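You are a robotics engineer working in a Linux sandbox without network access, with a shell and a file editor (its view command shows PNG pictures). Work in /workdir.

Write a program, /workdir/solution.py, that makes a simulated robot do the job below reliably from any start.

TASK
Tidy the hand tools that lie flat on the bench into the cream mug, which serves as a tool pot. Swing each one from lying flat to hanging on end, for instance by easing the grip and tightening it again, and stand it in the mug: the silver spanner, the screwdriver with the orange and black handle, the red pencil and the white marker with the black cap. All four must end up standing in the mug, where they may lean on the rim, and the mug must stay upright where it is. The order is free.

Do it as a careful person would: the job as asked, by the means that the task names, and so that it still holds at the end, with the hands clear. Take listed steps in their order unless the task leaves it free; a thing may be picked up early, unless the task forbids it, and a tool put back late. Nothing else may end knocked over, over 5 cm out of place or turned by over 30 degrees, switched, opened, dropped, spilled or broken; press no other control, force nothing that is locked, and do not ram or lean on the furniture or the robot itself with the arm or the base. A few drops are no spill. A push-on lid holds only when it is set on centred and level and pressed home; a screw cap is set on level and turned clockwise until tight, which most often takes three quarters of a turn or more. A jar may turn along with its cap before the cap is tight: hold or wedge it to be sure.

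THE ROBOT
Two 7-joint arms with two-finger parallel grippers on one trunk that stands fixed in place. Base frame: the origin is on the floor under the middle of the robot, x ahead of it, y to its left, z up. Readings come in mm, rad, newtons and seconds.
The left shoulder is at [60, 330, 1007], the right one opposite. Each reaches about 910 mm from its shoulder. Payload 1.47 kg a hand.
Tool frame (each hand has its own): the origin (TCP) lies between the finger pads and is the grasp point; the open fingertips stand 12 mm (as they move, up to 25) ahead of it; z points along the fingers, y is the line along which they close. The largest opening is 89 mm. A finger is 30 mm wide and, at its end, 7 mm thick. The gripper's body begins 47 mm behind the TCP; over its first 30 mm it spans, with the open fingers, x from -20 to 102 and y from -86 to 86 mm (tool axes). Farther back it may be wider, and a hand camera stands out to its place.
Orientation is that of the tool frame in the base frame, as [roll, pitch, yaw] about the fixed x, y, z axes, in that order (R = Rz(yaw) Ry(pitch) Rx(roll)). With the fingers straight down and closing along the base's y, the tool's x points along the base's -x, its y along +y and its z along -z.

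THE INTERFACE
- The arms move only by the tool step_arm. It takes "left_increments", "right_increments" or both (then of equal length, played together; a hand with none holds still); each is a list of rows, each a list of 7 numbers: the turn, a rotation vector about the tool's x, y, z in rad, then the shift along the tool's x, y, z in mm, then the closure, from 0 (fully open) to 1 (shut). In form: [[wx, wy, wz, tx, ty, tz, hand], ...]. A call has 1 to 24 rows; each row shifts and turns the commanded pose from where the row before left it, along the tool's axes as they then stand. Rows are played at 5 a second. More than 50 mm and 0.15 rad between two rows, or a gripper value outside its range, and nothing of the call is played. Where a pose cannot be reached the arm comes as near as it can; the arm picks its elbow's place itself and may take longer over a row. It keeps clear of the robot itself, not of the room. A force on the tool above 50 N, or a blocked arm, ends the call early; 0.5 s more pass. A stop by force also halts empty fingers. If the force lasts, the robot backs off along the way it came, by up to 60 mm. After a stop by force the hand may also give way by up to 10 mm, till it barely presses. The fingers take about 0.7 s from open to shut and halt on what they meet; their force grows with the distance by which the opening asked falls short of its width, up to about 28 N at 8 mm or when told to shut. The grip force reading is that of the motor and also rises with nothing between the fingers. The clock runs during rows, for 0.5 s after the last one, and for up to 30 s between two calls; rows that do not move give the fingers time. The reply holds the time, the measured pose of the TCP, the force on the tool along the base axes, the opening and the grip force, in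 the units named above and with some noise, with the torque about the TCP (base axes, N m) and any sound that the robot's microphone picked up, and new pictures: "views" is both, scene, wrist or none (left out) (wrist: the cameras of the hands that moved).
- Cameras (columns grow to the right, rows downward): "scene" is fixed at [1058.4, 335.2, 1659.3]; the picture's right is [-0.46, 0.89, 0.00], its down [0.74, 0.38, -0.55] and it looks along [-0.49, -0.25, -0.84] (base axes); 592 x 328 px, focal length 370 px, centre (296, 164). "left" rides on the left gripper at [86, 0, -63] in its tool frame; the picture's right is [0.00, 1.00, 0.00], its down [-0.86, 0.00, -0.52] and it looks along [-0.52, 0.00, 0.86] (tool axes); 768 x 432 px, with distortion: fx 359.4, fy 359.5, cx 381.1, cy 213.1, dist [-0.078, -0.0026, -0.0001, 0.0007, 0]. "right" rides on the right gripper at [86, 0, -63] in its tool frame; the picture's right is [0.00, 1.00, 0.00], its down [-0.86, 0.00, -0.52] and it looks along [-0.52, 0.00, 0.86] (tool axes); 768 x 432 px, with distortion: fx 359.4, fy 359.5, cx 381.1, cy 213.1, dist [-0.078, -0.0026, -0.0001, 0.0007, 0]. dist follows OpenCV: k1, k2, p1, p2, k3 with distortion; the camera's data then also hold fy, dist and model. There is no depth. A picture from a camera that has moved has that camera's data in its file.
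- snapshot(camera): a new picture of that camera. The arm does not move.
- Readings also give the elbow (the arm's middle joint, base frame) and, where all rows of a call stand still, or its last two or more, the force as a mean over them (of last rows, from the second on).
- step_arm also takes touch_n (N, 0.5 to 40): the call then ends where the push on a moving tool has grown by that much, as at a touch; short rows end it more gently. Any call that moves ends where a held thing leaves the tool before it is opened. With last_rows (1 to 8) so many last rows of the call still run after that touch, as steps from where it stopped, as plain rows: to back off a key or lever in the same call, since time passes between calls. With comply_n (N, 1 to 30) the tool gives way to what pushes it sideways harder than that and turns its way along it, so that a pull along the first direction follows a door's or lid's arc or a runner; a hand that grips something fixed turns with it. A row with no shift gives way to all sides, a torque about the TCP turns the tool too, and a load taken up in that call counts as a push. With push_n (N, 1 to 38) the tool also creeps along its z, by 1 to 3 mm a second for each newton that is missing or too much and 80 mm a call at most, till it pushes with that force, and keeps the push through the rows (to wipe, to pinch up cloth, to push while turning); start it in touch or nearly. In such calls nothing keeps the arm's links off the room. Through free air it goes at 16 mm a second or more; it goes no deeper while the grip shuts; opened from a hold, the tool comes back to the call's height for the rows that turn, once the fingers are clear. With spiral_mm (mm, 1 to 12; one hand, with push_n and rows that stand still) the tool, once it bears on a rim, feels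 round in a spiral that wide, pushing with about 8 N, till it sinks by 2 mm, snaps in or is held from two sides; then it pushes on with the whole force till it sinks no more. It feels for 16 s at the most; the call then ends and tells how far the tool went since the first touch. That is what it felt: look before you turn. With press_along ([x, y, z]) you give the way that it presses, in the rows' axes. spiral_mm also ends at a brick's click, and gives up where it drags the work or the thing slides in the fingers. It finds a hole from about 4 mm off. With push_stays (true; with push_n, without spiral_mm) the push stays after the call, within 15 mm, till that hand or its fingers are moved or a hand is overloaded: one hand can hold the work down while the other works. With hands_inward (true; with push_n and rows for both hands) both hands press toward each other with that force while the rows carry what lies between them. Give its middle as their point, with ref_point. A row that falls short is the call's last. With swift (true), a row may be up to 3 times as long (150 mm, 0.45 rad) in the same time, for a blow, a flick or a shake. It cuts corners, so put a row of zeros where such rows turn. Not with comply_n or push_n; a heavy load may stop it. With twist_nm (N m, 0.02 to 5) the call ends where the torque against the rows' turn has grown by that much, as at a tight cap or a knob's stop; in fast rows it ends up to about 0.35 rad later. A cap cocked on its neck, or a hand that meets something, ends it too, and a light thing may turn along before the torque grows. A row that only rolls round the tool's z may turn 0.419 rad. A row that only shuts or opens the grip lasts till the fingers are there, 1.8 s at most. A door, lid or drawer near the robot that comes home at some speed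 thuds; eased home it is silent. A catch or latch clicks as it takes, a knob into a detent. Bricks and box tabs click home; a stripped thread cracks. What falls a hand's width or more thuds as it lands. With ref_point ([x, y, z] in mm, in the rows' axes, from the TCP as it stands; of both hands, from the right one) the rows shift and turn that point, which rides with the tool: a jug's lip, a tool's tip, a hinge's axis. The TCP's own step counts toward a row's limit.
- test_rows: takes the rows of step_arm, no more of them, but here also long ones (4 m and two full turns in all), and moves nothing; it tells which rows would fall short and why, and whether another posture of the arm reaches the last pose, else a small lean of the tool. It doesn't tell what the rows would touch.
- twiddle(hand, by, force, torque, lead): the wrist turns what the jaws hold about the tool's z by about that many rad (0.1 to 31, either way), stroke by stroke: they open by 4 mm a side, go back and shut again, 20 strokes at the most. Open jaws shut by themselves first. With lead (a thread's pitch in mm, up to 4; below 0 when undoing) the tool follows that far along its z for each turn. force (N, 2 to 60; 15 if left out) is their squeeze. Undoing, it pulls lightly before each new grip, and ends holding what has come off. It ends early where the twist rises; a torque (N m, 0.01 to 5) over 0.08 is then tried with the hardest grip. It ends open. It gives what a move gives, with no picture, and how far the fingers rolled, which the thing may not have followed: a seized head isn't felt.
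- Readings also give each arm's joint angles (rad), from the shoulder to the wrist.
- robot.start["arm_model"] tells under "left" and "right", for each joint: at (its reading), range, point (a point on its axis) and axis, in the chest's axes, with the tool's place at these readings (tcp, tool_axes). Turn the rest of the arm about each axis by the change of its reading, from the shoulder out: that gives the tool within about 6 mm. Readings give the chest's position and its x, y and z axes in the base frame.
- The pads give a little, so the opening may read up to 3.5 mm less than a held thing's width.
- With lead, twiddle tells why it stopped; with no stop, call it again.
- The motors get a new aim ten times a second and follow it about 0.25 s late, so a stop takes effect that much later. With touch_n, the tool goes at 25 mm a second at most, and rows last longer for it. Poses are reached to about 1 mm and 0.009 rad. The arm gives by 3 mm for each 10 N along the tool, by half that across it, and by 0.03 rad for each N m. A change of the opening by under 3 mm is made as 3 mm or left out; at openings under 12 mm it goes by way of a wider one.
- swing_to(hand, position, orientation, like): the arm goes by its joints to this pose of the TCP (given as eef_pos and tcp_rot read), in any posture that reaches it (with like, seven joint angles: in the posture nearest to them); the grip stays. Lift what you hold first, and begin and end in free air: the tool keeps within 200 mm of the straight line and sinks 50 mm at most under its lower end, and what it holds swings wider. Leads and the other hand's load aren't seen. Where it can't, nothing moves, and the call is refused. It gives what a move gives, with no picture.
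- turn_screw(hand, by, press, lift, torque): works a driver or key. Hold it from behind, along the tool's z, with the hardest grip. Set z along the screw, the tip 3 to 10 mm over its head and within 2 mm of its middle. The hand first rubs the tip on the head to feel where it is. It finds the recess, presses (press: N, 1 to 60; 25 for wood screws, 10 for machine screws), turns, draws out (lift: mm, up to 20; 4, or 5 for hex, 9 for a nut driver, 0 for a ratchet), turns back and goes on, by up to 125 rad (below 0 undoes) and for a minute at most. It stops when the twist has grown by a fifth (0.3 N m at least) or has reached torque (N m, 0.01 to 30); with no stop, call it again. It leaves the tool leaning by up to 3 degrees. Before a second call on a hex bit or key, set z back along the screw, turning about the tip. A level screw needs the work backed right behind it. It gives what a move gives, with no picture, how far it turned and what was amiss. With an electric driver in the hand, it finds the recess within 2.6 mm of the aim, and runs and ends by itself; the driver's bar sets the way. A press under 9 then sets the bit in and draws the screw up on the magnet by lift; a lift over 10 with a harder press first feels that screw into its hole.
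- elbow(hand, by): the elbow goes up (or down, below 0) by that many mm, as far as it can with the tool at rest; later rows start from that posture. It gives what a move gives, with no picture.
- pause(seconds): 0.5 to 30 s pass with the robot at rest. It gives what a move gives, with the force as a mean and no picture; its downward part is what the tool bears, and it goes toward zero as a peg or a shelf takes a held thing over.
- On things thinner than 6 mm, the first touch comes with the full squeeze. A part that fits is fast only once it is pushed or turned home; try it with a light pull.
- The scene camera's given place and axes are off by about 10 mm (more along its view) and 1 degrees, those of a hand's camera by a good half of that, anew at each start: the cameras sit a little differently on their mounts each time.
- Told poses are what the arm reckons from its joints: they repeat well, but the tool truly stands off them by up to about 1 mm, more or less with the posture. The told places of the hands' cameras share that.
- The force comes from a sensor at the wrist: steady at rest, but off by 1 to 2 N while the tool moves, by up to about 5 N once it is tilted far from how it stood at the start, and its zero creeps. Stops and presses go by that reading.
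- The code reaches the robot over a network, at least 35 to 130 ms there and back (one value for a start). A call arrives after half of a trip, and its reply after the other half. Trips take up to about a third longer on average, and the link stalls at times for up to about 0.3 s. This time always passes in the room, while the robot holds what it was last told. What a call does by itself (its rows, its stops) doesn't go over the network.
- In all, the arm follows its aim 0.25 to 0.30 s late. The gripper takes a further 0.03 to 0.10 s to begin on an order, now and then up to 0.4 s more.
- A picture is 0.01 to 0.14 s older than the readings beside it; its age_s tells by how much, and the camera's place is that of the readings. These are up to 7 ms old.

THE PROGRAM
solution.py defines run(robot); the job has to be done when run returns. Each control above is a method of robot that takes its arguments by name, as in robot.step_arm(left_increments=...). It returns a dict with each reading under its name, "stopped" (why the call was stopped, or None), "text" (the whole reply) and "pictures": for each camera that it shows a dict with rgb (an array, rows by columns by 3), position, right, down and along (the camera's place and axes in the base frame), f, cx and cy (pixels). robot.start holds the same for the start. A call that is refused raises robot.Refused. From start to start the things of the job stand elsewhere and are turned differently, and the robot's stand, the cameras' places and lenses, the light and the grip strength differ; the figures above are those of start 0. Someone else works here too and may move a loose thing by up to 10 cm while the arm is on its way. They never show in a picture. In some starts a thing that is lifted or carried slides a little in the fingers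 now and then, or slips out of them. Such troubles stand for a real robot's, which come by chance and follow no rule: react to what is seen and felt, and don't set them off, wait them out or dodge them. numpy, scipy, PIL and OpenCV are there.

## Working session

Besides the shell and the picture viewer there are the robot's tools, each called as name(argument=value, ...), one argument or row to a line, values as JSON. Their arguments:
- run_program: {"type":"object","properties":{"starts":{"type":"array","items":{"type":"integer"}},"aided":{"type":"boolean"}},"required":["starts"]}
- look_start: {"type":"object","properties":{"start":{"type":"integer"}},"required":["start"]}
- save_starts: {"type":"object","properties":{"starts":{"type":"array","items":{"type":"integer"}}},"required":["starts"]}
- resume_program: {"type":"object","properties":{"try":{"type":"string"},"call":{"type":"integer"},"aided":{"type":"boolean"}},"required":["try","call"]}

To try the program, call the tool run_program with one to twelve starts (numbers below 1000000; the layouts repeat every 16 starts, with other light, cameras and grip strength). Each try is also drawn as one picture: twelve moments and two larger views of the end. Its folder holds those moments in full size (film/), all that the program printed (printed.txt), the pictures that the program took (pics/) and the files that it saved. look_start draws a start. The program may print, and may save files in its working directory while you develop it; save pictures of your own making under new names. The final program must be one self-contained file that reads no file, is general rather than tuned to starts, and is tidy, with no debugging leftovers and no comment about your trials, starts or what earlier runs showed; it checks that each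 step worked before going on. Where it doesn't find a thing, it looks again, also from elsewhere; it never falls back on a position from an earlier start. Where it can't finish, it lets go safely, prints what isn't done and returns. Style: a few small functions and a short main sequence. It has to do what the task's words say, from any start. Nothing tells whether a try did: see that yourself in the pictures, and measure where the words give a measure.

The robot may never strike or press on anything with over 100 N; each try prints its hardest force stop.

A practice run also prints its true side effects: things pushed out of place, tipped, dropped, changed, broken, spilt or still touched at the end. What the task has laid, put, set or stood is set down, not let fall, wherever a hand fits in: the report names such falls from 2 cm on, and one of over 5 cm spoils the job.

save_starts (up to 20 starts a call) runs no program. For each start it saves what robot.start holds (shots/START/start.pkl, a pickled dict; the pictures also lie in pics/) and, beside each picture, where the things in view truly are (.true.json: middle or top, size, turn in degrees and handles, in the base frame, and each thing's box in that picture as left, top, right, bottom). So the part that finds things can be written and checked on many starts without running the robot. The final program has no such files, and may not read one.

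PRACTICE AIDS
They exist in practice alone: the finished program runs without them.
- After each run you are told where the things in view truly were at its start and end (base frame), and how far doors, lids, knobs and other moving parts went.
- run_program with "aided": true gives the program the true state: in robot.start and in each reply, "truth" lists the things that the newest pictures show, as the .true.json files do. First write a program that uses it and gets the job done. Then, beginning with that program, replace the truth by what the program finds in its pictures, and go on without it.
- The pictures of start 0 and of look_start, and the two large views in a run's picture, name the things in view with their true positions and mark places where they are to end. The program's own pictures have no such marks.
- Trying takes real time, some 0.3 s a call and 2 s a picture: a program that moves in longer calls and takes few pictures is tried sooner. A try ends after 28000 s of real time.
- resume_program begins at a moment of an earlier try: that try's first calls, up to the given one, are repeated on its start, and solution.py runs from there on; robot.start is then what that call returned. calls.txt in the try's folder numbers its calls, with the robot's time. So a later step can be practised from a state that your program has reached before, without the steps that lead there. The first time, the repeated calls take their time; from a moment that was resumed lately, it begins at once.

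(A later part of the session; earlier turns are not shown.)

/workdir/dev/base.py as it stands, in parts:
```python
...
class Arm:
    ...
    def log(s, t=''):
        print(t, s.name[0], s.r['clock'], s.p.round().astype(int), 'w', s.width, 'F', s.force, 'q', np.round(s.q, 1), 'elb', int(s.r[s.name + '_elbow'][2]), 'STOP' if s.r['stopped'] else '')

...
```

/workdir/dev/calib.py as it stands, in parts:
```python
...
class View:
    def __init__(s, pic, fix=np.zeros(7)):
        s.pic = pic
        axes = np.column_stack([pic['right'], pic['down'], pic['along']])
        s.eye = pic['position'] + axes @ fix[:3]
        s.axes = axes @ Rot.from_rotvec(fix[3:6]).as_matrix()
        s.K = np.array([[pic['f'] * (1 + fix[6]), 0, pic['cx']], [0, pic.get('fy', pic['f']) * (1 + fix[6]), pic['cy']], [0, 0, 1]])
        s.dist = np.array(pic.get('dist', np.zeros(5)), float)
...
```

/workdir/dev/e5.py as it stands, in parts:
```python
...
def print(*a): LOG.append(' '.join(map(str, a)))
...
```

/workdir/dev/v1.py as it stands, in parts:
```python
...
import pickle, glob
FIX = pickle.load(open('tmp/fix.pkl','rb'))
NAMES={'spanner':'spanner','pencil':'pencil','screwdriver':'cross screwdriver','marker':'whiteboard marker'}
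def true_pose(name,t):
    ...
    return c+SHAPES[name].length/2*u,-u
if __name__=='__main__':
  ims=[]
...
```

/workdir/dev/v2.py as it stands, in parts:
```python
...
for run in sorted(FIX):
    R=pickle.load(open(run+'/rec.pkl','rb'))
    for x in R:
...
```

View /workdir/tmp/a.png

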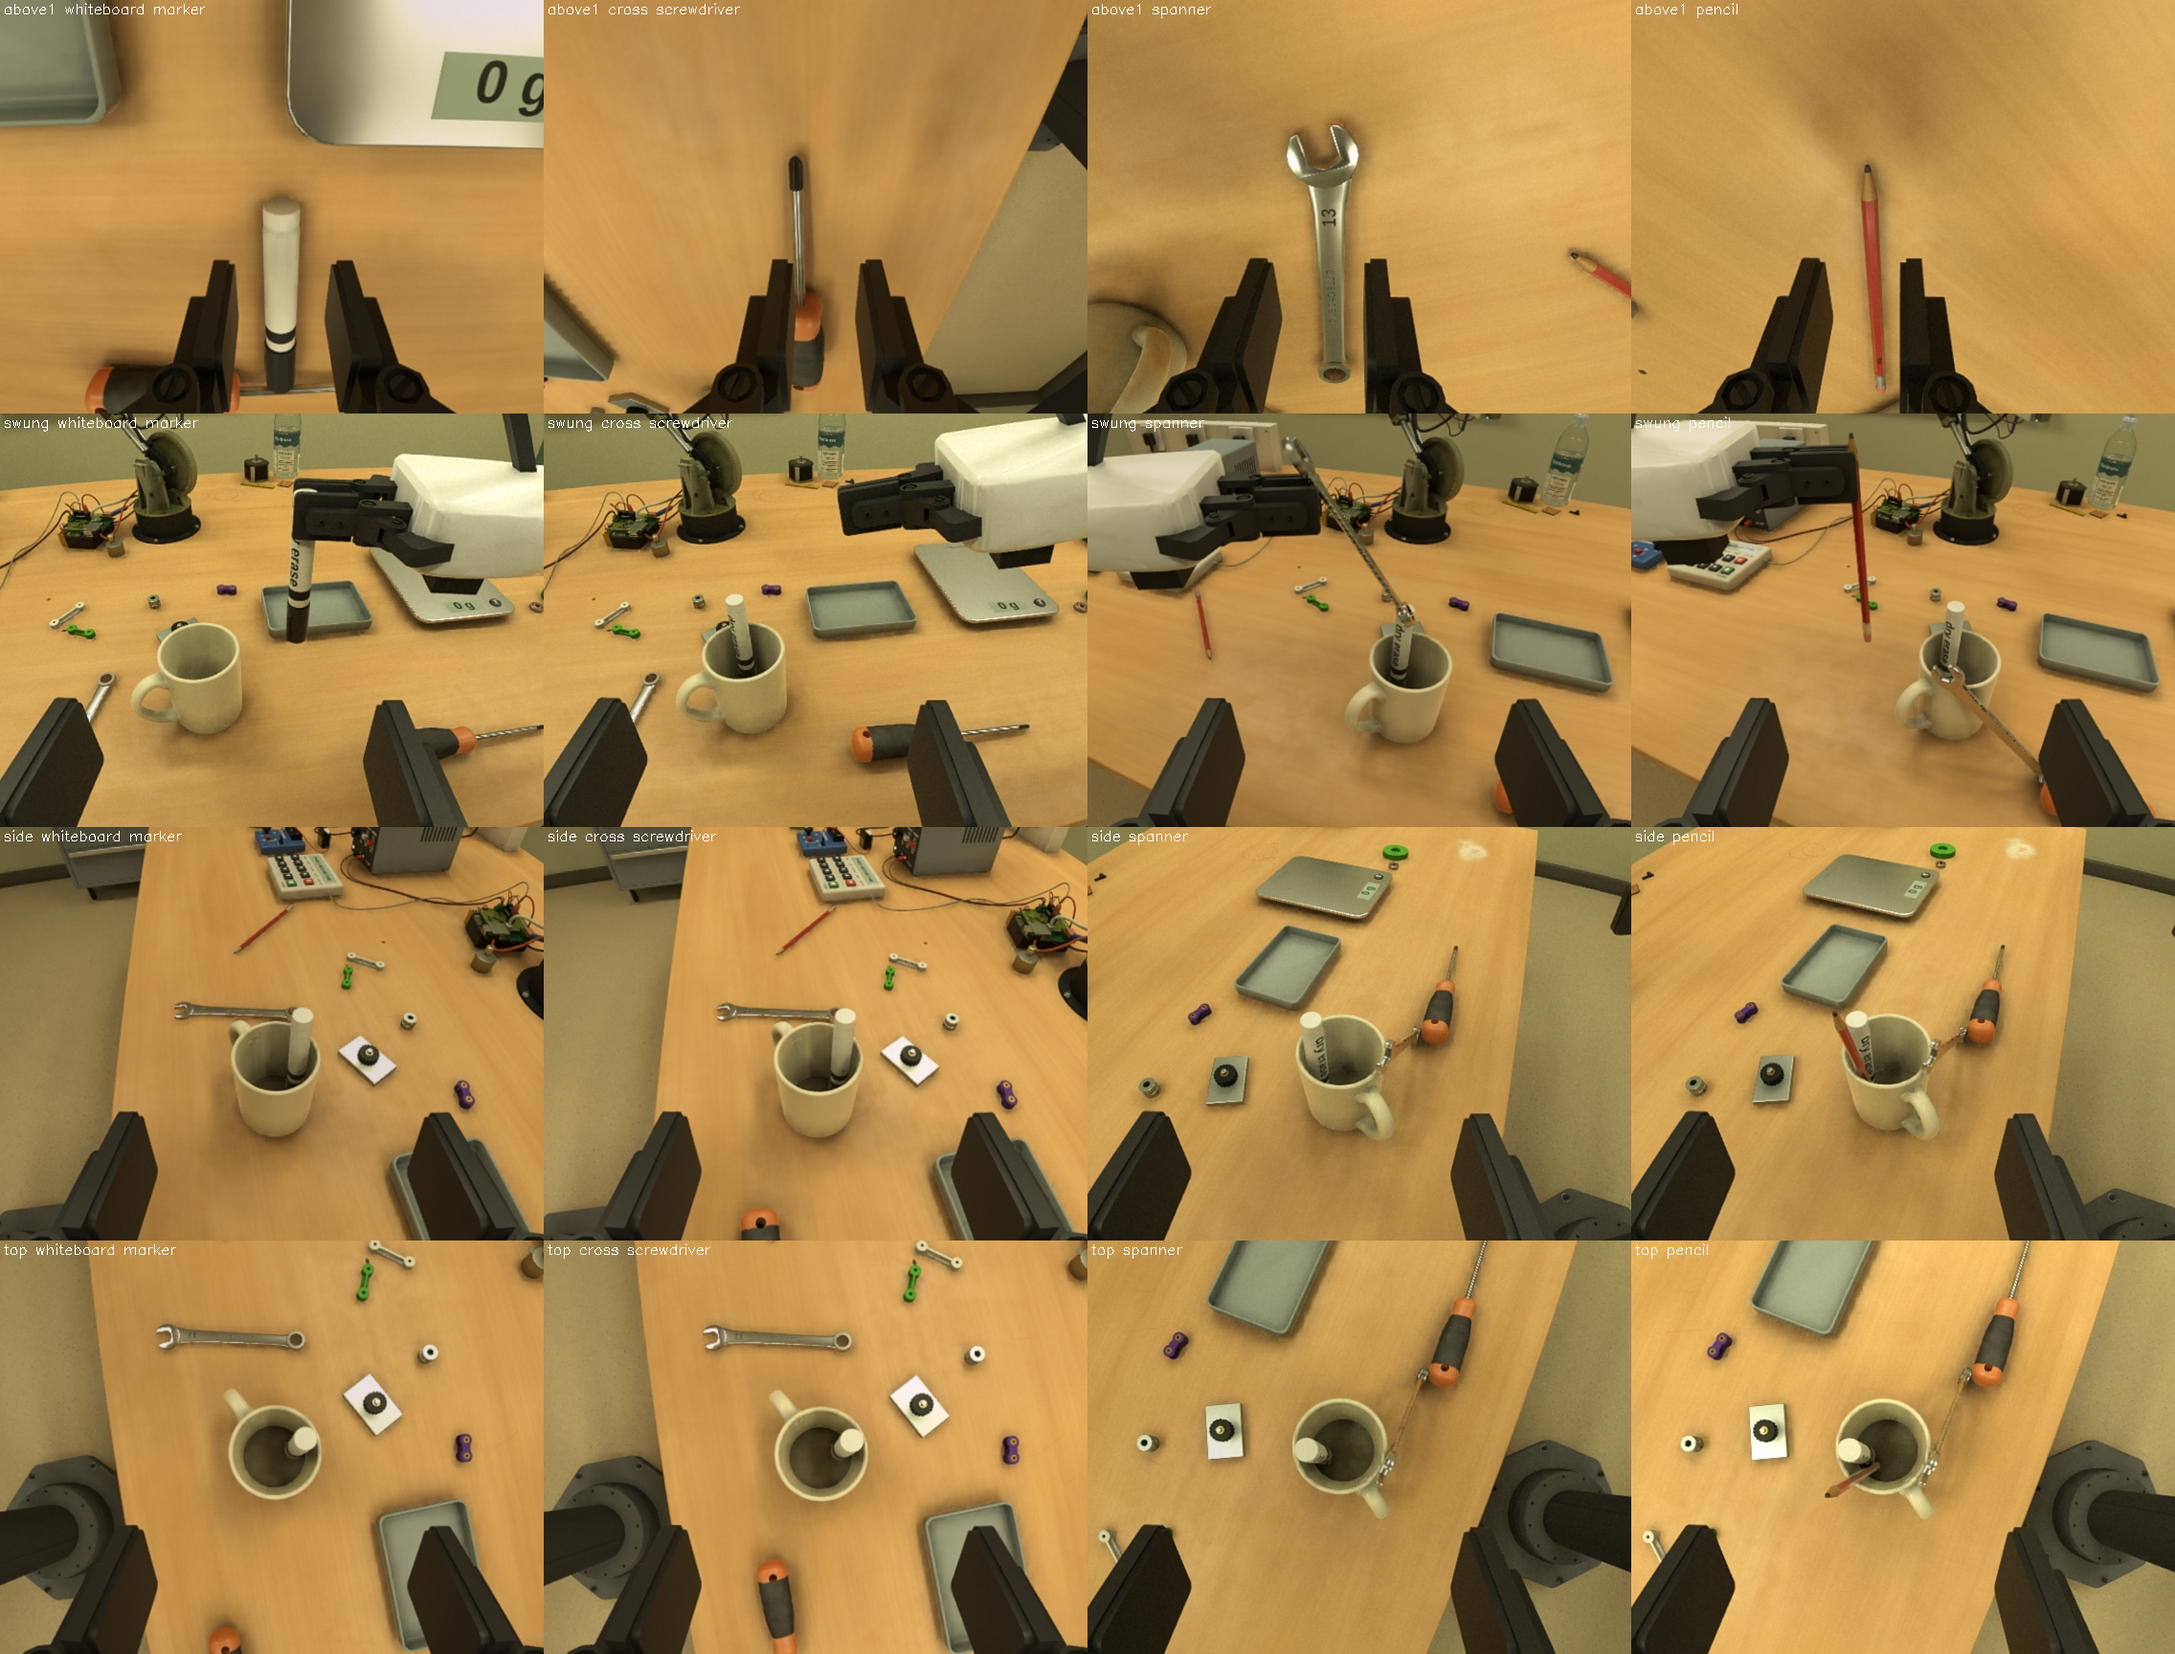

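```bash
cd /workdir; cat > dev/vis.py <<'EOF'
import cv2
import numpy as np
from scipy.optimize import least_squares
from scipy.spatial.transform import Rotation

UP = np.array([0., 0., 1.])
RANDOM = np.random.default_rng(0)
MUG_HEIGHT, MUG_FLOOR, MUG_INSIDE, MUG_OUTSIDE = 95, 7, 35, 39

# Paints as boxes in (brightness, red - green, green - blue), in logarithms relative to the bench's wood.
PAINTS = {name: np.float32(box) for name, box in {
    'steel': [(-1.0, -.40, -.70), (.9, -.13, -.17)],
    'white': [(-.45, -.40, -.70), (.9, -.14, -.22)],
    'cream': [(-.15, -.30, -.45), (.5, -.14, -.15)],
    'black': [(-3., -.35, -.55), (-.7, .03, .03)],
    'orange': [(-.9, .16, -.10), (.1, .42, .30)],
    'red': [(-1.6, .30, -.55), (.2, 1.4, .40)],
    'pink': [(-.8, .05, -.50), (.3, .40, -.15)]}.items()}
SOFT = np.float32([.25, .08, .10])


def unit(v):
    return v / np.linalg.norm(v, axis=-1, keepdims=True)


def heading(angle):
    return np.stack([np.cos(angle), np.sin(angle), 0 * np.asarray(angle)], -1)


def bearing(v):
    return np.arctan2(v[..., 1], v[..., 0])


def at_height(xy, z):
    return np.concatenate([xy[..., :2], np.full_like(xy[..., :1], z)], -1)


def likeness(colour, box):
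    inside = np.minimum(colour - box[..., 0, :], box[..., 1, :] - colour) / SOFT
    return np.clip(1 + inside.min(-1), 0, 1)


def contrast(a, b):
    return np.tanh(np.linalg.norm((a - b) * np.float32([1.5, 3, 3]), axis=-1))


class View:
    def __init__(self, picture, fix=np.zeros(6)):
        self.picture = picture
        self.mount(fix)
        rgb = cv2.GaussianBlur(picture['rgb'].astype('float32'), (0, 0), .6)
        warmth = rgb[..., 0] - rgb[..., 2]
        wood = np.median(rgb[warmth >= np.percentile(warmth, 75)], 0)
        g = np.log((rgb / wood + .06) / 1.06)
        self.colour = np.dstack([g.mean(2), g[..., 0] - g[..., 1], g[..., 1] - g[..., 2]]).astype('float32')
        self.colour[280:, :265] = self.colour[280:, 497:] = np.nan

    def mount(self, fix):
        p = self.picture
        axes = np.column_stack([p['right'], p['down'], p['along']])
        self.eye = p['position'] + axes @ fix[:3]
        self.axes = axes @ Rotation.from_rotvec(fix[3:]).as_matrix()
        self.lens = np.array([[p['f'], 0, p['cx']], [0, p.get('fy', p['f']), p['cy']], [0, 0, 1]])
        self.bend = np.array(p.get('dist', np.zeros(5)), float)

    def project(self, points):
        d = ((points - self.eye) @ self.axes).astype('float32')
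        z = np.maximum(d[..., 2], 1)
        x, y, k = d[..., 0] / z, d[..., 1] / z, self.bend.astype('float32')
        r2 = np.minimum(x * x + y * y, 3)
        g = 1 + r2 * (k[0] + r2 * (k[1] + r2 * k[4]))
        x, y = x * g + 2 * k[2] * x * y + k[3] * (r2 + 2 * x * x), y * g + k[2] * (r2 + 2 * y * y) + 2 * k[3] * x * y
        return np.stack([self.lens[0, 2] + self.lens[0, 0] * x, self.lens[1, 2] + self.lens[1, 1] * y], -1).astype('float32')

    def rays(self, pixels):
        flat = cv2.undistortPoints(np.asarray(pixels, float).reshape(-1, 1, 2), self.lens, self.bend)[:, 0]
        return unit(np.column_stack([flat, np.ones(len(flat))]) @ self.axes.T)

    def on_level(self, pixels, z):
        rays = self.rays(pixels)
        return self.eye + rays * (z - self.eye[2]) / np.minimum(rays[:, 2:], -.05)

    def at(self, points):
        return cv2.remap(self.colour, self.project(points), None, cv2.INTER_LINEAR, borderValue=(np.nan,) * 3)

    def streaks(self, paints, z, count):
        """Random points on long patches of these paints, and the patches' headings, on the level z."""
        paint = np.nan_to_num(np.max([likeness(self.colour, PAINTS[p]) for p in paints], 0))
        gy, gx = np.gradient(cv2.GaussianBlur(paint, (0, 0), 1.5))
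        c, s = (cv2.GaussianBlur(m, (0, 0), 7).ravel() for m in (gx * gx - gy * gy, 2 * gx * gy))
        weight = (paint.ravel() * np.hypot(c, s)).astype(float) + 1e-12
        i = RANDOM.choice(paint.size, count, p=weight / weight.sum())
        pixels = np.column_stack([i % paint.shape[1], i // paint.shape[1]])
        along = heading(np.arctan2(s[i], c[i]) / 2 + np.pi / 2)[:, :2]
        points = self.on_level(pixels, z)
        return points, bearing(self.on_level(pixels + 3 * along, z) - points)


class Shape:
    """A tool's outline: (end, radius, paint) for each stretch, turned into probes across its edges."""
    def __init__(self, lying, *parts):
        self.length, self.lying = parts[-1][0], lying
        self.paints = {part[2] for part in parts} - {None}
        probes, edge = [], [(0, 0, None), *parts, (0, 0, None)]
        for (a, _, before), (b, r, paint), (_, _, after) in zip(edge, edge[1:], edge[2:]):
            if paint:
                n = round((b - a) / 12)
                probes += [(a + (b - a) * (i + .5) / n, k * r, 0, k, r, paint) for i in range(n) for k in (-1, 1)]
                probes += [(s, k * r, way, 0, (b - a) / 2, paint) for s, way, other in ((a, -1, before), (b, 1, after))
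                           for k in (-.25, .25) if other != paint]
        self.edge, self.out = np.array([p[:2] for p in probes]), np.array([p[2:4] for p in probes])
        self.depth = np.array([p[4] for p in probes])
        self.box = np.array([PAINTS[p[5]] for p in probes])

    def probes(self, view, start, axis, slack):
        basis = np.stack([axis, unit(np.cross(axis, start - view.eye))], 1)
        return (start[:, None] + (self.edge - self.out * np.minimum(slack, self.depth)[:, None]) @ basis,
                start[:, None] + (self.edge + self.out * slack) @ basis)

SHAPES = {
 'screwdriver': Shape(15.5, (14, 13, 'orange'), (60, 16, 'black'), (81, 14, 'black'), (108, 12, 'orange'), (193, 3, 'steel'), (207, 2.8, 'black')),
 'marker': Shape(9, (42, 9.3, 'black'), (50, 8.5, 'white'), (58.5, 8.5, 'black'), (136.5, 8.5, 'white')),
 'pencil': Shape(4, (15, 2, None), (153, 3.7, 'red'), (166, 3.7, 'steel'), (175, 3.5, 'pink')),
 'spanner': Shape(4, (17, 14, None), (26, 12, 'steel'), (50, 7.5, 'steel'), (158, 6, 'steel'), (172.5, 10, None), (176, 4, 'steel')),
}

def climb(score, seeds, step, fine=1.8):
    """Random search from the best of the seeds, with ever smaller steps and ever closer probes."""
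    for shrink in np.geomspace(1, .08, 9):
        values = np.concatenate([score(seeds[i:i + 2000], fine + 3.5 * shrink) for i in range(0, len(seeds), 2000)])
        best = seeds[np.argsort(-values)[:int(20 + 130 * shrink ** 2)]]
        seeds = np.repeat(best, 12, 0) + RANDOM.normal(size=(12 * len(best), len(step))) * step * shrink
        seeds[::12] = best
    return best[0], values.max()

def agreement(values):
    """Mean over the probes of all views; those out of sight (nan) count little."""
    values = np.concatenate(values, 1)
    seen = np.isfinite(values).sum(1)
    return np.nansum(values, 1) / (.75 * seen + .25 * values.shape[1])

def find_lying(shape, views, bench):
    z = bench + shape.lying
    def score(x, slack):
        axis = heading(x[:, 2]); start = at_height(x, z) - axis * shape.length / 2
        out = []
        for view in views:
            inner, outer = map(view.at, shape.probes(view, start, axis, slack))
            out.append(likeness(inner, shape.box) * contrast(inner, outer))
        return agreement(out)
    points, angles = map(np.concatenate, zip(*(v.streaks(shape.paints, z, 6000 // len(views)) for v in views)))
    angles += np.pi * RANDOM.integers(2, size=len(angles))
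    middles = points + heading(angles) * RANDOM.uniform(-.4, .4, (len(angles), 1)) * shape.length
    return climb(score, np.column_stack([middles[:, :2], angles]), np.array([7, 7, .07]))

def find_mug(views, bench):
    z = bench + MUG_HEIGHT
    ring = heading(np.arange(28) * 2 * np.pi / 28)
    def score(x, slack):
        out = []
        for view in views:
            inside, rim, outside = (view.at(at_height(x, z)[:, None] + ring * (37 + d)) for d in (-2 - slack, 0, 2 + slack))
            out.append(likeness(rim, PAINTS['cream']) * (contrast(rim, inside) + contrast(rim, outside)) / 2)
        return agreement(out)
    points, angles = map(np.concatenate, zip(*(v.streaks(['cream'], z, 4000 // len(views)) for v in views)))
    centres = points + heading(angles + np.pi / 2) * RANDOM.choice([-37, 37], (len(angles), 1))
    return climb(score, centres[:, :2], np.array([6, 6]), 1.)
EOF
cat > dev/v3.py <<'EOF'
import sys; sys.path.insert(0,'dev')
from vis import *
import pickle, glob, time
FIX = pickle.load(open('tmp/fix.pkl','rb'))
NAMES={'spanner':'spanner','pencil':'pencil','screwdriver':'cross screwdriver','marker':'whiteboard marker'}
def true_mid(name,t):
    c=np.array(t['centre']); u=heading(np.radians(t.get('yaw',0)))
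    if name=='marker': return c-[12,0,0], np.array([1.,0,0])
    if name=='screwdriver': return c-2*u,u
    return c,-u
def true_mug(T): return np.array(T['mug']['centre'])-17.5*heading(np.radians(T['mug']['yaw']))
if __name__=='__main__':
 np.set_printoptions(suppress=True,linewidth=200,precision=1)
 for run in sorted(FIX):
    R=pickle.load(open(run+'/rec.pkl','rb')); print(run)
    for x in R: x['v']=View(x['pic'],FIX[run][x['hand']][:6])
    def rep(tag,X,names):
        T={t['name']:t for x in X for t in x['truth']}; out=[]; t0=time.time()
        for name in names:
            if name=='mug':
                x,val=find_mug([x['v'] for x in X],750); out.append('mug %.2f %s'%(val,(x-true_mug(T)[:2]) if 'mug' in T else '-')); continue
            x,val=find_lying(SHAPES[name],[x['v'] for x in X],750)
            if NAMES[name] not in T: out.append('%s %.2f absent'%(name[:3],val)); continue
            c,u=true_mid(name,T[NAMES[name]]); d=np.array([*(x[:2]-c[:2]),0])
            out.append('%s %.2f %s'%(name[:3],val,np.array([d@u,d@np.cross(UP,u),(np.degrees(x[2]-bearing(u))+180)%360-180])))
        print('  ',tag,' | '.join(out),'%.1fs'%(time.time()-t0))
    for h in ['left','right']: rep(h[0],[x for x in R if x['tag']=='survey' and x['hand']==h],[*NAMES,'mug'])
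    for name in NAMES:
        for x in R:
            if x['tag']=='above1 '+NAMES[name]: rep('hover',[x],[name])
    for x in R:
        if x['tag'].startswith(('empty','side')): rep(x['tag'][:9],[x],['mug'])
EOF
time python3 dev/v3.py
```

```text
runs/004_start0
   l spa 0.72 [ 1.3  0.1 -1. ] | pen 0.79 [-1.2 -1.5 -0.9] | scr 0.46 [-0.5 -1.3  1.7] | mar 0.55 [ 2.5 -4.  -1.2] | mug 0.46 [-0.9 -2.6] 2.8s
   r spa 0.45 [-570.1  -12.7   88.5] | pen 0.11 [-422.6  216.1   73.4] | scr 0.57 [-1.  -1.1 -0.8] | mar 0.83 [ 5.4 -0.6  1.1] | mug 0.41 [-2.3  1.5] 2.9s
   hover spa 0.86 [-4.1  1.4 -0.8] 0.1s
   hover pen 0.89 [-5.3 -0.4 -0.5] 0.2s
   hover scr 0.57 [ 2.3 -0.4 -0.3] 0.2s
   hover mar 0.85 [-11.2  -1.1   1. ] 0.1s
   empty whi mug 0.55 [ 1.5 -2.7] 0.1s
   side whit mug 0.53 [ 0.6 -2.1] 0.1s
   empty cro mug 0.54 [ 2. -2.] 0.1s
   side cros mug 0.54 [ 2.1 -2. ] 0.1s
   empty spa mug 0.52 [ 2.2 -1.9] 0.1s
   side span mug 0.47 [-0.2 -0.3] 0.1s
   empty pen mug 0.40 [ 0.3 -2. ] 0.1s
   side penc mug 0.40 [-1.  -1.4] 0.1s
runs/005_start1
   l spa 0.80 [ 1.9 -1.4 -0.5] | pen 0.79 [ 0.2 -2.   0.5] | scr 0.29 [ 7.6 -0.6 -0.6] | mar 0.50 [ 2.5 -5.5  1.4] | mug 0.47 [-0.7 -3.3] 2.5s
   r spa 0.47 [ 126.3 -428.1 -165.3] | pen 0.10 [-551.6 -355.3  -39.3] | scr 0.58 [-0.9 -0.1 -0.9] | mar 0.81 [ 2.8 -0.7 -0. ] | mug 0.46 [ 0.2 -2.2] 2.5s
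   hover spa 0.64 [-10.7   1.3  -0.3] 0.1s
   hover pen 0.88 [ 1.9 -0.7  0.6] 0.1s
   hover scr 0.49 [ 6.3 -0.2 -0.5] 0.2s
   hover mar 0.84 [-9.6 -0.1  0.1] 0.1s
   empty whi mug 0.55 [ 0.3 -2.9] 0.1s
   side whit mug 0.57 [ 0.9 -0.9] 0.1s
   empty cro mug 0.53 [ 1.  -2.3] 0.1s
   side cros mug 0.58 [ 1.1 -0.8] 0.1s
   empty spa mug 0.58 [ 0.6 -0.7] 0.1s
   side span mug 0.55 [ 0.8 -1.9] 0.1s
   empty pen mug 0.46 [ 1.5 -0.1] 0.1s
   side penc mug 0.50 [ 0.1 -1.6] 0.1s
runs/005_start12
   l spa 0.70 [-1.8  0.5 -0. ] | pen 0.66 [-2.9 -2.   0.2] | scr 0.34 [-562.3  -49.9    9.6] | mar 0.60 [ 2.8 -2.2  0.9] | mug 0.50 [0.3 0.8] 2.5s
   r spa 0.46 [ 586.    16.3 -101.2] | pen 0.14 [ 472.3 -261.9   11.5] | scr 0.56 [-1.9  0.4  0.2] | mar 0.78 [2.8 1.  0.6] | mug 0.49 [0.1 1.4] 2.4s
   hover spa 0.86 [ 7.6 -0.4 -0.1] 0.1s
   hover pen 0.89 [ 5.2 -0.7  0.1] 0.1s
   hover scr 0.59 [-1.9  1.4 -0.1] 0.2s
   hover mar 0.83 [-9.4  1.3  0.9] 0.1s
   empty whi mug 0.59 [0.4 1.7] 0.1s
   side whit mug 0.54 [0.6 0.8] 0.1s
   empty cro mug 0.58 [0.8 0.1] 0.1s
   side cros mug 0.55 [0.7 0. ] 0.1s
   empty spa mug 0.52 [ 2.1 -0.6] 0.1s
   side span mug 0.45 [-0.9  0.8] 0.1s
   empty pen mug 0.44 [ 0.6 -0.2] 0.1s
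   side penc mug 0.47 [-0.8 -0.3] 0.1s
runs/005_start2
   l spa 0.67 [-3.3 -1.1  0.4] | pen 0.89 [-0.7 -0.3  0.4] | scr 0.45 [-5.4  1.3 -3.9] | mar 0.25 [-94.6 434.  -94.6] | mug 0.40 [ 1.5 -0. ] 2.5s
   r spa 0.58 [3.2 1.1 1. ] | pen 0.58 [2.3 2.9 0.6] | scr 0.63 [-1.7 -0.2 -0.4] | mar 0.82 [4.9 0.5 0.2] | mug 0.46 [-0.5  1.2] 2.4s
   hover spa 0.67 [-10.3  -1.7   1.2] 0.1s
   hover pen 0.90 [ 3.7 -1.7  0.4] 0.1s
   hover scr 0.42 [ 2.5 -1.4 -0.8] 0.2s
   hover mar 0.88 [-10.3  -0.2   0.9] 0.1s
   empty whi mug 0.54 [0.8 0.8] 0.1s
   side whit mug 0.52 [ 2.8 -0.3] 0.1s
   empty cro mug 0.53 [0.9 0.8] 0.1s
   side cros mug 0.51 [ 2.5 -1. ] 0.1s
   empty spa mug 0.53 [2.  1.4] 0.1s
   side span mug 0.51 [2.8 0.8] 0.1s
   empty pen mug 0.44 [ 2.4 -1.7] 0.1s
   side penc mug 0.47 [2. 0.] 0.1s
runs/005_start3
   l spa 0.68 [ 3.3  1.2 -0.9] | pen 0.73 [-0.4 -0.5  0.7] | scr 0.30 [-382.1   33.3  121.6] | mar 0.28 [-115.   500.5   38.5] | mug 0.25 [ 1.8 -2.1] 2.5s
   r spa 0.44 [  12.3  491.3 -131.6] | pen 0.16 [-470.8  114.4   11.6] | scr 0.45 [-1.7  2.7  2.2] | mar 0.78 [0.1 0.1 0.7] | mug 0.25 [ 3.8 -2.6] 2.5s
   hover spa 0.75 [6.8 1.9 0.5] 0.1s
   hover pen 0.85 [4.2 1.1 0.2] 0.1s
   hover scr 0.58 [-0.7 -1.   0.1] 0.2s
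   hover mar 0.87 [-4.5 -0.8  0.2] 0.1s
   empty whi mug 0.52 [ 0.2 -2.2] 0.1s
   side whit mug 0.66 [0.2 0.2] 0.1s
   empty cro mug 0.52 [0.7 1.1] 0.1s
   side cros mug 0.65 [0.  0.2] 0.1s
   empty spa mug 0.62 [ 0.  -0.2] 0.1s
   side span mug 0.52 [-0.3 -1.3] 0.1s
   empty pen mug 0.62 [-0.1 -0.3] 0.1s
   side penc mug 0.51 [-0.6 -0.7] 0.1s
runs/005_start5
   l spa 0.69 [-1.8  1.8 -0.1] | pen 0.69 [-0.5  0.4 -0.2] | scr 0.41 [-1.7  3.8 -3.7] | mar 0.23 [-122.7  537.4  -98.6] | mug 0.37 [-0.9 -5.2] 2.5s
   r spa 0.44 [-446.7 -219.1  101.5] | pen 0.51 [-1.8 -4.  -0.3] | scr 0.58 [-1.5 -0.8  0.7] | mar 0.83 [4.  0.8 1.2] | mug 0.51 [-2.9  0.3] 2.7s
   hover spa 0.64 [-8.2  1.9 -1.3] 0.1s
   hover pen 0.84 [-3.4 -1.1 -0.3] 0.2s
   hover scr 0.52 [3.3 0.7 0.1] 0.2s
   hover mar 0.86 [-9.9 -0.1  1.1] 0.1s
   empty whi mug 0.47 [ 1.  -2.7] 0.1s
   side whit mug 0.56 [-0.6 -0.8] 0.1s
   empty cro mug 0.48 [ 1.1 -0.1] 0.1s
   side cros mug 0.54 [-0.4 -1. ] 0.1s
   empty spa mug 0.55 [ 0.2 -1.2] 0.1s
   side span mug 0.46 [-0.3 -3. ] 0.1s
   empty pen mug 0.55 [ 0.2 -0.5] 0.1s
   side penc mug 0.48 [-0.1 -2.5] 0.1s
runs/005_start7
   l spa 0.69 [ 2.5 -0.1 -0.5] | pen 0.72 [ 2.6 -2.7 -0.4] | scr 0.24 [356.1  85.9  -0.7] | mar 0.26 [-146.1  369.5   82.5] | mug 0.28 [-5.1 -6.1] 2.5s
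   r spa 0.59 [-6.6  2.7 -1.2] | pen 0.56 [ 0.6 -0.2  0.6] | scr 0.59 [-1.7 -0.3 -0.6] | mar 0.77 [4.4 0.5 0.3] | mug 0.60 [0.1 1.2] 2.5s
   hover spa 0.77 [-3.   2.9 -1.4] 0.1s
   hover pen 0.86 [12.5 -0.2 -0.3] 0.1s
   hover scr 0.59 [-12.1   0.1  -1. ] 0.2s
   hover mar 0.90 [11.2  1.   0.6] 0.1s
   empty whi mug 0.52 [-0.4  1. ] 0.1s
   side whit mug 0.54 [1.8 0.4] 0.1s
   empty cro mug 0.46 [-0.3  1.9] 0.1s
   side cros mug 0.53 [2.  1.5] 0.1s
   empty spa mug 0.54 [1.9 1.1] 0.1s
   side span mug 0.45 [-1.6  2.2] 0.1s
   empty pen mug 0.50 [0.3 1.4] 0.1s
   side penc mug 0.44 [-1.8  2.1] 0.1s
real	0m48.894s
user	0m48.026s
sys	0m1.302s
```

```bash
cd /workdir; python3 - <<'EOF'
s=open('dev/vis.py').read()
a=s.index('class Shape:'); 
s=s[:a]+'''class Shape:
    """A tool's outline, given as (end, radius, paint) for each stretch, as pairs of probes across its edges."""
    def __init__(self, lying, *parts):
        self.length, self.lying, self.parts = parts[-1][0], lying, parts
        self.paints = {part[2] for part in parts} - {None}
        probes, chain = [], [(0, 0, ''), *parts, (0, 0, '')]
        for (a, _, before), (b, r, paint), (_, _, after) in zip(chain, chain[1:], chain[2:]):
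            if paint:
                n = round((b - a) / 12)
                probes += [(a + (b - a) * (i + .5) / n, 0, r, 0, paint) for i in range(n)]
                probes += [(s, way, min(r, lying), other == '', paint)
                           for s, way, other in ((a, -1, before), (b, 1, after)) if other != paint]
        self.place, self.way, self.radius, self.is_end = np.repeat([p[:4] for p in probes], 2, 0).T[..., None]
        self.box = np.repeat([PAINTS[p[4]] for p in probes], 2, 0)
        self.side = np.resize([-1, 1], self.place.shape)

    def probes(self, eye, start, axis, slack):
        """Points just inside and just outside of the edges, as seen from the eye."""
        axis = axis[:, None]
        side = unit(np.cross(axis, eye - start[:, None]))
        facing = np.cross(side, axis)
        middle = start[:, None] + axis * self.place
        sight = unit(eye - middle)
        slant = (sight * axis).sum(-1, keepdims=True)
        rise = np.where(self.is_end * self.way * slant > 0, -.6, .8) * self.radius * (self.way != 0)
        base = middle + facing * rise + side * self.side * self.radius * .3
        along = axis * self.way * slack / np.sqrt(1.02 - slant ** 2)
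        return base - along, base + along + side * self.side * (.7 * self.radius + slack) * (self.way == 0)

    def painted(self, view, start, axis, slack):
        inner, outer = map(view.at, self.probes(view.eye, start, axis, slack))
        return paired(likeness(inner, self.box) * contrast(inner, outer))

def paired(values):
    return np.sqrt(values[:, ::2] * values[:, 1::2])

SHAPES = {
 'screwdriver': Shape(15.5, (14, 13, 'orange'), (60, 16, 'black'), (81, 14, 'black'), (108, 12, 'orange'), (193, 3, 'steel'), (207, 2.8, 'black')),
 'marker': Shape(9, (42, 9.3, 'black'), (50, 8.5, 'white'), (58.5, 8.5, 'black'), (136.5, 8.5, 'white')),
 'pencil': Shape(4, (15, 2, None), (153, 3.7, 'red'), (166, 3.7, 'steel'), (175, 3.5, 'pink')),
 'spanner': Shape(4, (17, 14, None), (26, 13, 'steel'), (50, 7.5, 'steel'), (158, 6, 'steel'), (172.5, 10, None), (176, 4, 'steel')),
}
'''+s[s.index('def climb'):]
s=s.replace('''        out = []
        for view in views:
            inner, outer = map(view.at, shape.probes(view, start, axis, slack))
            out.append(likeness(inner, shape.box) * contrast(inner, outer))
        return agreement(out)
''','''        return agreement([shape.painted(view, start, axis, slack) for view in views])
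''').replace('fine=1.8','fine=1.')
s=s.replace("    'pink':","    'any': [(-9, -9, -9), (9, 9, 9)],\n    'pink':")
open('dev/vis.py','w').write(s)
EOF
time python3 dev/v3.py | grep -v -e empty -e side
```

```text
runs/004_start0
   l spa 0.64 [ 0.9  3.1 -1.6] | pen 0.74 [-2.3 -1.5 -1.1] | scr 0.42 [ 0.  -1.7  2.4] | mar 0.58 [ 2.1 -7.2  2.4] | mug 0.46 [-0.9 -2.6] 3.6s
   r spa 0.45 [-432.  -226.9   -1.2] | pen 0.11 [-27.1   4.3  -1.6] | scr 0.49 [-0.7  0.1 -2.5] | mar 0.76 [ 4.1 -1.3  2.8] | mug 0.41 [-2.3  1.5] 3.6s
   hover spa 0.77 [-2.6  4.1 -1.4] 0.1s
   hover pen 0.93 [-4.  -0.3 -0.5] 0.2s
   hover scr 0.56 [ 2.3 -0.1 -0.8] 0.3s
   hover mar 0.75 [-2.  -0.9  1.1] 0.2s
runs/005_start1
   l spa 0.66 [ 0.3 -1.1 -0.9] | pen 0.75 [-1.6 -1.9  0.6] | scr 0.28 [12.3  0.  -2.8] | mar 0.54 [ 2.3 -6.1  2.2] | mug 0.47 [-0.7 -3.3] 3.4s
   r spa 0.54 [ 2.  -0.4  1. ] | pen 0.09 [-499.7 -324.3  -93.2] | scr 0.48 [-1.6  0.1 -1.3] | mar 0.77 [ 1.3  0.1 -1.3] | mug 0.46 [ 0.2 -2.2] 3.5s
   hover spa 0.64 [  1.8   1.1 177.6] 0.1s
   hover pen 0.86 [-2.1 -0.8  0.4] 0.2s
   hover scr 0.61 [ 5.5 -0.8 -0.2] 0.2s
   hover mar 0.75 [-1.2  0.   0.7] 0.2s
runs/005_start12
   l spa 0.61 [ -0.8   0.6 179.9] | pen 0.57 [-3.2 -1.3  0.3] | scr 0.27 [-559.7  -56.5   11.6] | mar 0.65 [ 2.4 -2.6  2.8] | mug 0.50 [0.3 0.8] 3.3s
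   r spa 0.45 [487.7 244.8 167.4] | pen 0.11 [ 473.6 -256.9    3.9] | scr 0.49 [-2.   0.2  0.6] | mar 0.78 [2.2 0.1 2. ] | mug 0.49 [0.1 1.4] 3.2s
   hover spa 0.86 [ 4.   0.7 -0.1] 0.1s
   hover pen 0.87 [ 1.8 -0.  -0.5] 0.2s
   hover scr 0.63 [0.5 1.2 0. ] 0.2s
   hover mar 0.75 [0.  1.4 1.1] 0.2s
runs/005_start2
   l spa 0.58 [-2.7 -0.1 -0.6] | pen 0.83 [-1.4 -0.7  0.5] | scr 0.45 [-4.5  1.8 -4.3] | mar 0.35 [-97.5 417.8 -96.9] | mug 0.40 [ 1.5 -0. ] 3.1s
   r spa 0.51 [ 1.3 -0.4  2.2] | pen 0.56 [0.7 2.6 0.7] | scr 0.52 [-1.8  0.3 -0.9] | mar 0.82 [ 4.1 -1.1  2.3] | mug 0.46 [-0.5  1.2] 3.1s
   hover spa 0.67 [  1.5   0.4 178.6] 0.1s
   hover pen 0.88 [-0.1 -1.9  0.4] 0.2s
   hover scr 0.42 [ 2.  -2.2 -0.3] 0.2s
   hover mar 0.76 [-1.8 -0.   0.9] 0.2s
runs/005_start3
   l spa 0.65 [ 1.7  1.1 -0.8] | pen 0.60 [-1.4 -0.2  0.7] | scr 0.27 [-380.9   34.6  123.5] | mar 0.39 [-114.2  498.2   40.4] | mug 0.25 [ 1.8 -2.1] 3.3s
   r spa 0.54 [  5.  484.2  48.5] | pen 0.18 [-6.1 -4.6 -1.3] | scr 0.43 [-1.   2.9  3. ] | mar 0.68 [ 1.7 -0.2  2. ] | mug 0.25 [ 3.8 -2.6] 3.2s
   hover spa 0.79 [  2.5   5.4 178.1] 0.1s
   hover pen 0.86 [-0.3  0.9  0.3] 0.2s
   hover scr 0.60 [ 7.  -0.9  0.1] 0.2s
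   hover mar 0.75 [ 4.2 -0.6  0.7] 0.2s
runs/005_start5
   l spa 0.60 [ -0.2   3.2 177.3] | pen 0.64 [-0.9  0.5 -0.1] | scr 0.38 [ 0.1  3.8 -3.9] | mar 0.37 [-124.9  536.1 -100.7] | mug 0.37 [-0.9 -5.2] 3.1s
   r spa 0.46 [-258.2 -396.4   11.5] | pen 0.48 [-0.8 -4.2 -0. ] | scr 0.46 [-0.6 -1.1  1.3] | mar 0.78 [ 3.1  2.  -0.4] | mug 0.51 [-2.9  0.3] 3.1s
   hover spa 0.63 [  4.1   2.8 177.1] 0.1s
   hover pen 0.89 [-2.  -0.8 -0.5] 0.2s
   hover scr 0.59 [ 1.1 -0.2  0.8] 0.2s
   hover mar 0.76 [ 0.1 -0.1  1.4] 0.2s
runs/005_start7
   l spa 0.61 [ 2.5 -0.5 -0.3] | pen 0.63 [ 1.5 -2.2 -0.7] | scr 0.22 [360.1  80.6  -1.3] | mar 0.40 [-140.2  388.9   81.1] | mug 0.28 [-5.1 -6.1] 3.0s
   r spa 0.47 [-4.9  2.7 -1.6] | pen 0.51 [0.6 1.1 0.4] | scr 0.49 [-0.2  0.3 -0.9] | mar 0.76 [ 3.  -0.4  2. ] | mug 0.60 [0.1 1.2] 3.1s
   hover spa 0.74 [10.8  5.5 -1.6] 0.1s
   hover pen 0.83 [ 8.6 -0.1 -0.4] 0.2s
   hover scr 0.60 [ 2.3 -0.2 -0.6] 0.2s
   hover mar 0.71 [3.9 0.3 0.5] 0.2s
real	0m59.703s
user	0m58.816s
sys	0m1.335s
```

```bash
cd /workdir; python3 - <<'EOF'
s=open('dev/vis.py').read()
a=s.index('class Shape:'); 
s=s[:a]+'''class Shape:
    """A tool's outline, given as (end, radius, paint) for each stretch, as pairs of probes across its edges."""
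    def __init__(self, lying, *parts):
        self.length, self.lying, self.parts = parts[-1][0], lying, parts
        self.paints = {part[2] for part in parts} - {None}
        probes, chain = [], [(0, 0, ''), *parts, (0, 0, '')]
        for (a, _, before), (b, r, paint), (_, _, after) in zip(chain, chain[1:], chain[2:]):
            if paint:
                n = max(1, round((b - a) / 12))
                probes += [(a + (b - a) * (i + .5) / n, 0, r, 0, paint) for i in range(n)]
                probes += [(s, way, min(r, lying), other == '', paint)
                           for s, way, other in ((a, -1, before), (b, 1, after)) if other != paint]
        self.place, self.way, self.radius, self.is_end = np.repeat([p[:4] for p in probes], 2, 0).T[..., None]
        self.box = np.repeat([PAINTS[p[4]] for p in probes], 2, 0)
        self.side = np.resize([-1, 1], self.place.shape)

    def probes(self, eye, start, axis, slack):
        """Points just inside and just outside of the edges, as seen from the eye."""
        axis = axis[:, None]
        side = unit(np.cross(axis, eye - start[:, None]))
        middle = start[:, None] + axis * self.place
        slant = (unit(eye - middle) * axis).sum(-1, keepdims=True)
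        rise = np.where(self.is_end * self.way * slant > 0, -.6, .8) * self.radius * (self.way != 0)
        middle = middle + np.cross(side, axis) * rise
        along = axis * self.way * slack / np.sqrt(1.02 - slant ** 2)
        inner, outer = (np.where(self.way, .3 * self.radius, np.maximum(self.radius + d, 0)) for d in (-slack, slack))
        return middle - along + side * self.side * inner, middle + along + side * self.side * outer

    def painted(self, view, start, axis, slack):
        inner, outer = map(view.at, self.probes(view.eye, start, axis, slack))
        inside = likeness(inner, self.box)
        return paired(inside * (contrast(inner, outer) + np.maximum(inside - likeness(outer, self.box), 0)) / 2)

def paired(values):
    return np.minimum(values[:, ::2], values[:, 1::2])

SHAPES = {
 'screwdriver': Shape(15.5, (14, 13, 'orange'), (60, 16, 'black'), (81, 14, 'black'), (108, 12, 'orange'), (193, 3, 'steel'), (207, 2.8, 'black')),
 'marker': Shape(9, (42, 9.3, 'black'), (50, 8.5, 'white'), (58.5, 8.5, 'black'), (136.5, 8.5, 'white')),
 'pencil': Shape(4, (15, 2, None), (153, 3.7, 'red'), (166, 3.7, 'steel'), (175, 3.5, 'pink')),
 'spanner': Shape(4, (8, 14, None), (14, 14.5, 'steel'), (20, 14, 'steel'), (26, 11.5, 'steel'), (50, 7.5, 'steel'), (159, 6, 'steel'), (165, 9.5, 'steel'), (171, 10, 'steel'), (176, 6.5, 'steel')),
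}
'''+s[s.index('def climb'):]
s=s.replace('fine=1.)','fine=1.6)')
open('dev/vis.py','w').write(s)
EOF
time python3 dev/v3.py | grep -v -e empty -e side
```

```text
runs/004_start0
   l spa 0.58 [ 2.7 -0.5 -0.6] | pen 0.82 [-2.6 -1.6 -0.8] | scr 0.39 [-1.8 -1.7  2.4] | mar 0.46 [ 2.4 -5.9  0.7] | mug 0.46 [-0.9 -2.6] 4.1s
   r spa 0.24 [-569.5    6.4  -90.4] | pen 0.11 [-28.8   4.5  -1. ] | scr 0.41 [-0.2 -1.  -1.8] | mar 0.77 [ 4.4 -0.7  1.5] | mug 0.41 [-2.3  1.5] 3.8s
   hover spa 0.72 [-4.1 -0.  -0.3] 0.2s
   hover pen 0.94 [-3.4 -0.3 -0.5] 0.2s
   hover scr 0.56 [ 3.7 -0.5 -0.4] 0.3s
   hover mar 0.85 [-3.8 -1.1  1.1] 0.2s
runs/005_start1
   l spa 0.69 [ 1.6 -1.7 -0.1] | pen 0.81 [-1.9 -1.9  0.6] | scr 0.27 [ 4.9 -0.4 -0.3] | mar 0.40 [ 2.1 -6.1  1.1] | mug 0.47 [-0.7 -3.3] 3.6s
   r spa 0.25 [   8.5   -1.4 -179.4] | pen 0.07 [-241.6 -131.3   16.3] | scr 0.49 [ 0.5 -0.2 -0.8] | mar 0.74 [ 1.6 -0.6 -0. ] | mug 0.46 [ 0.2 -2.2] 3.6s
   hover spa 0.62 [ 2.2 -0.1 -0.2] 0.1s
   hover pen 0.94 [-1.9 -0.6  0.3] 0.2s
   hover scr 0.46 [ 6.2  0.3 -1.3] 0.3s
   hover mar 0.85 [-3.2  0.1 -0.2] 0.2s
runs/005_start12
   l spa 0.59 [-3.2  0.3 -0.8] | pen 0.64 [-2.9 -1.3  0.2] | scr 0.20 [-561.7  -50.1    9.2] | mar 0.52 [ 2.8 -2.3  1.8] | mug 0.50 [0.3 0.8] 3.8s
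   r spa 0.23 [580.3 -10.6  78.8] | pen 0.09 [ 473.9 -256.6    4.3] | scr 0.45 [-1.7  0.6 -0.1] | mar 0.75 [2.3 0.2 1.8] | mug 0.49 [0.1 1.4] 3.5s
   hover spa 0.78 [5.  0.1 0.1] 0.2s
   hover pen 0.93 [ 2.  -0.5 -0.1] 0.2s
   hover scr 0.64 [-0.   1.2 -0. ] 0.3s
   hover mar 0.80 [-2.5  1.6  0.8] 0.2s
runs/005_start2
   l spa 0.57 [-2.9 -1.2  0.7] | pen 0.90 [-1.7 -0.6  0.4] | scr 0.39 [-4.5  1.9 -4.2] | mar 0.09 [-96.1 434.4 -96.8] | mug 0.40 [ 1.5 -0. ] 3.7s
   r spa 0.43 [1.6 1.2 1.1] | pen 0.59 [-0.4  2.6  0.8] | scr 0.48 [-1.2 -0.   0. ] | mar 0.73 [ 3.9 -0.2  1.3] | mug 0.46 [-0.5  1.2] 3.7s
   hover spa 0.59 [ 4.5 -0.7  1. ] 0.2s
   hover pen 0.95 [ 0.  -1.9  0.3] 0.2s
   hover scr 0.38 [ 2.3 -0.3 -1.7] 0.3s
   hover mar 0.87 [-4.8 -0.2  1.2] 0.2s
runs/005_start3
   l spa 0.52 [ 19.9   0.7 179.1] | pen 0.67 [-1.3 -0.3  0.8] | scr 0.19 [-882.6  313.3   -6.2] | mar 0.16 [-105.3  504.6   41.9] | mug 0.25 [ 1.8 -2.1] 3.8s
   r spa 0.24 [269.2 441.3 140.4] | pen 0.13 [-470.2  114.6   11.6] | scr 0.28 [0.  3.4 2.5] | mar 0.69 [ 1.8  1.  -0.3] | mug 0.25 [ 3.8 -2.6] 3.8s
   hover spa 0.64 [0.3 2.1 0.1] 0.2s
   hover pen 0.93 [0.3 0.9 0.2] 0.2s
   hover scr 0.58 [ 6.9 -0.9  0.1] 0.3s
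   hover mar 0.81 [ 2.  -0.7  0.5] 0.2s
runs/005_start5
   l spa 0.62 [-0.8  2.2  0.1] | pen 0.71 [-1.2  0.6  0. ] | scr 0.36 [-0.6  4.1 -4.2] | mar 0.14 [-124.2  535.4  -97.2] | mug 0.37 [-0.9 -5.2] 3.6s
   r spa 0.34 [  19.8    5.  -179.3] | pen 0.54 [-0.8 -3.9 -0.2] | scr 0.42 [-0.  -0.8  0.7] | mar 0.77 [3.3 0.9 1. ] | mug 0.51 [-2.9  0.3] 3.4s
   hover spa 0.50 [3.6 1.6 0. ] 0.2s
   hover pen 0.92 [-1.1 -0.8 -0.4] 0.2s
   hover scr 0.54 [ 1.3 -0.   0.7] 0.2s
   hover mar 0.85 [-2.8 -0.   0.2] 0.2s
runs/005_start7
   l spa 0.64 [ 3.2 -0.5 -0.7] | pen 0.66 [ 1.3 -1.8 -1.2] | scr 0.18 [1061.4  -86.6 -174.4] | mar 0.09 [-134.6  427.8   81.3] | mug 0.28 [-5.1 -6.1] 3.4s
   r spa 0.44 [-6.7  2.4 -1. ] | pen 0.57 [0.1 1.2 0.1] | scr 0.43 [ 0.9 -0.  -0.6] | mar 0.67 [ 2.4 -0.4  1.2] | mug 0.60 [0.1 1.2] 3.5s
   hover spa 0.69 [ 22.8   2.1 178.7] 0.2s
   hover pen 0.90 [ 8.8  0.1 -0.6] 0.2s
   hover scr 0.66 [ 2.6 -0.1 -0.6] 0.2s
   hover mar 0.85 [4.5 0.5 0.5] 0.2s
real	1m5.442s
user	1m4.819s
sys	0m1.114s
```

```bash
cd /workdir; python3 - <<'EOF'
s=open('dev/vis.py').read()
s=s.replace('''    return climb(score, np.column_stack([middles[:, :2], angles]), np.array([7, 7, .07]))
''','''    (x, y, angle), _ = climb(score, np.column_stack([middles[:, :2], angles]), np.array([7, 7, .07]))
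    either_way = [(x + d * np.cos(angle), y + d * np.sin(angle), angle + flip) for d in range(-40, 41, 2) for flip in (0, np.pi)]
    return climb(score, np.array(either_way), np.array([2, 2, .02]), reach=1.5)
''').replace('step, fine=1.6)','step, fine=1.6, reach=3.5)').replace('fine + 3.5 * shrink','fine + reach * shrink')
open('dev/vis.py','w').write(s)
EOF
cat > dev/v4.py <<'EOF'
from v3 import *
import collections
np.set_printoptions(suppress=True,linewidth=220,precision=2)
S=collections.defaultdict(list); C=collections.defaultdict(list)
for run in sorted(FIX):
    R=pickle.load(open(run+'/rec.pkl','rb'))
    for x in R:
        if not x['tag'].startswith('above'): continue
        name=[k for k in NAMES if NAMES[k]==x['tag'][7:]][0]; sh=SHAPES[name]
        v=View(x['pic'],FIX[run][x['hand']][:6]); p,val=find_lying(sh,[v],750)
        ax=heading(p[None,2]); st=at_height(p[None],750+sh.lying)-ax*sh.length/2
        S[name,x['tag'][:6]].append(sh.painted(v,st,ax,1.9)[0]); C[name].append(v.at(sh.probes(v.eye,st,ax,1.9)[0])[0])
        T={t['name']:t for t in x['truth']}; c,u=true_mid(name,T[NAMES[name]]); d=np.array([*(p[:2]-c[:2]),0])
        S['err',name,x['tag'][:6]].append([d@u,d@np.cross(UP,u),(np.degrees(p[2]-bearing(u))+180)%360-180])
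for name,sh in SHAPES.items():
    print(name); print(sh.place[::2,0].round().astype(int)); print(sh.way[::2,0].astype(int))
    for t in ['above0','above1']: print(np.nanmean(S[name,t],0)); print(np.array(S['err',name,t]).T.round(1))
print(np.nanmedian(C['screwdriver'],0)[::2].T)
EOF
cd /workdir; PYTHONPATH=dev python3 dev/v4.py
```

```text
Traceback (most recent call last):
  File "/workdir/dev/v4.py", line 1, in <module>
    from v3 import *
  File "/workdir/dev/v3.py", line 2, in <module>
    from vis import *
  File "/workdir/dev/vis.py", line 1, in <module>
    import cv2
ModuleNotFoundError: No module named 'cv2'
```

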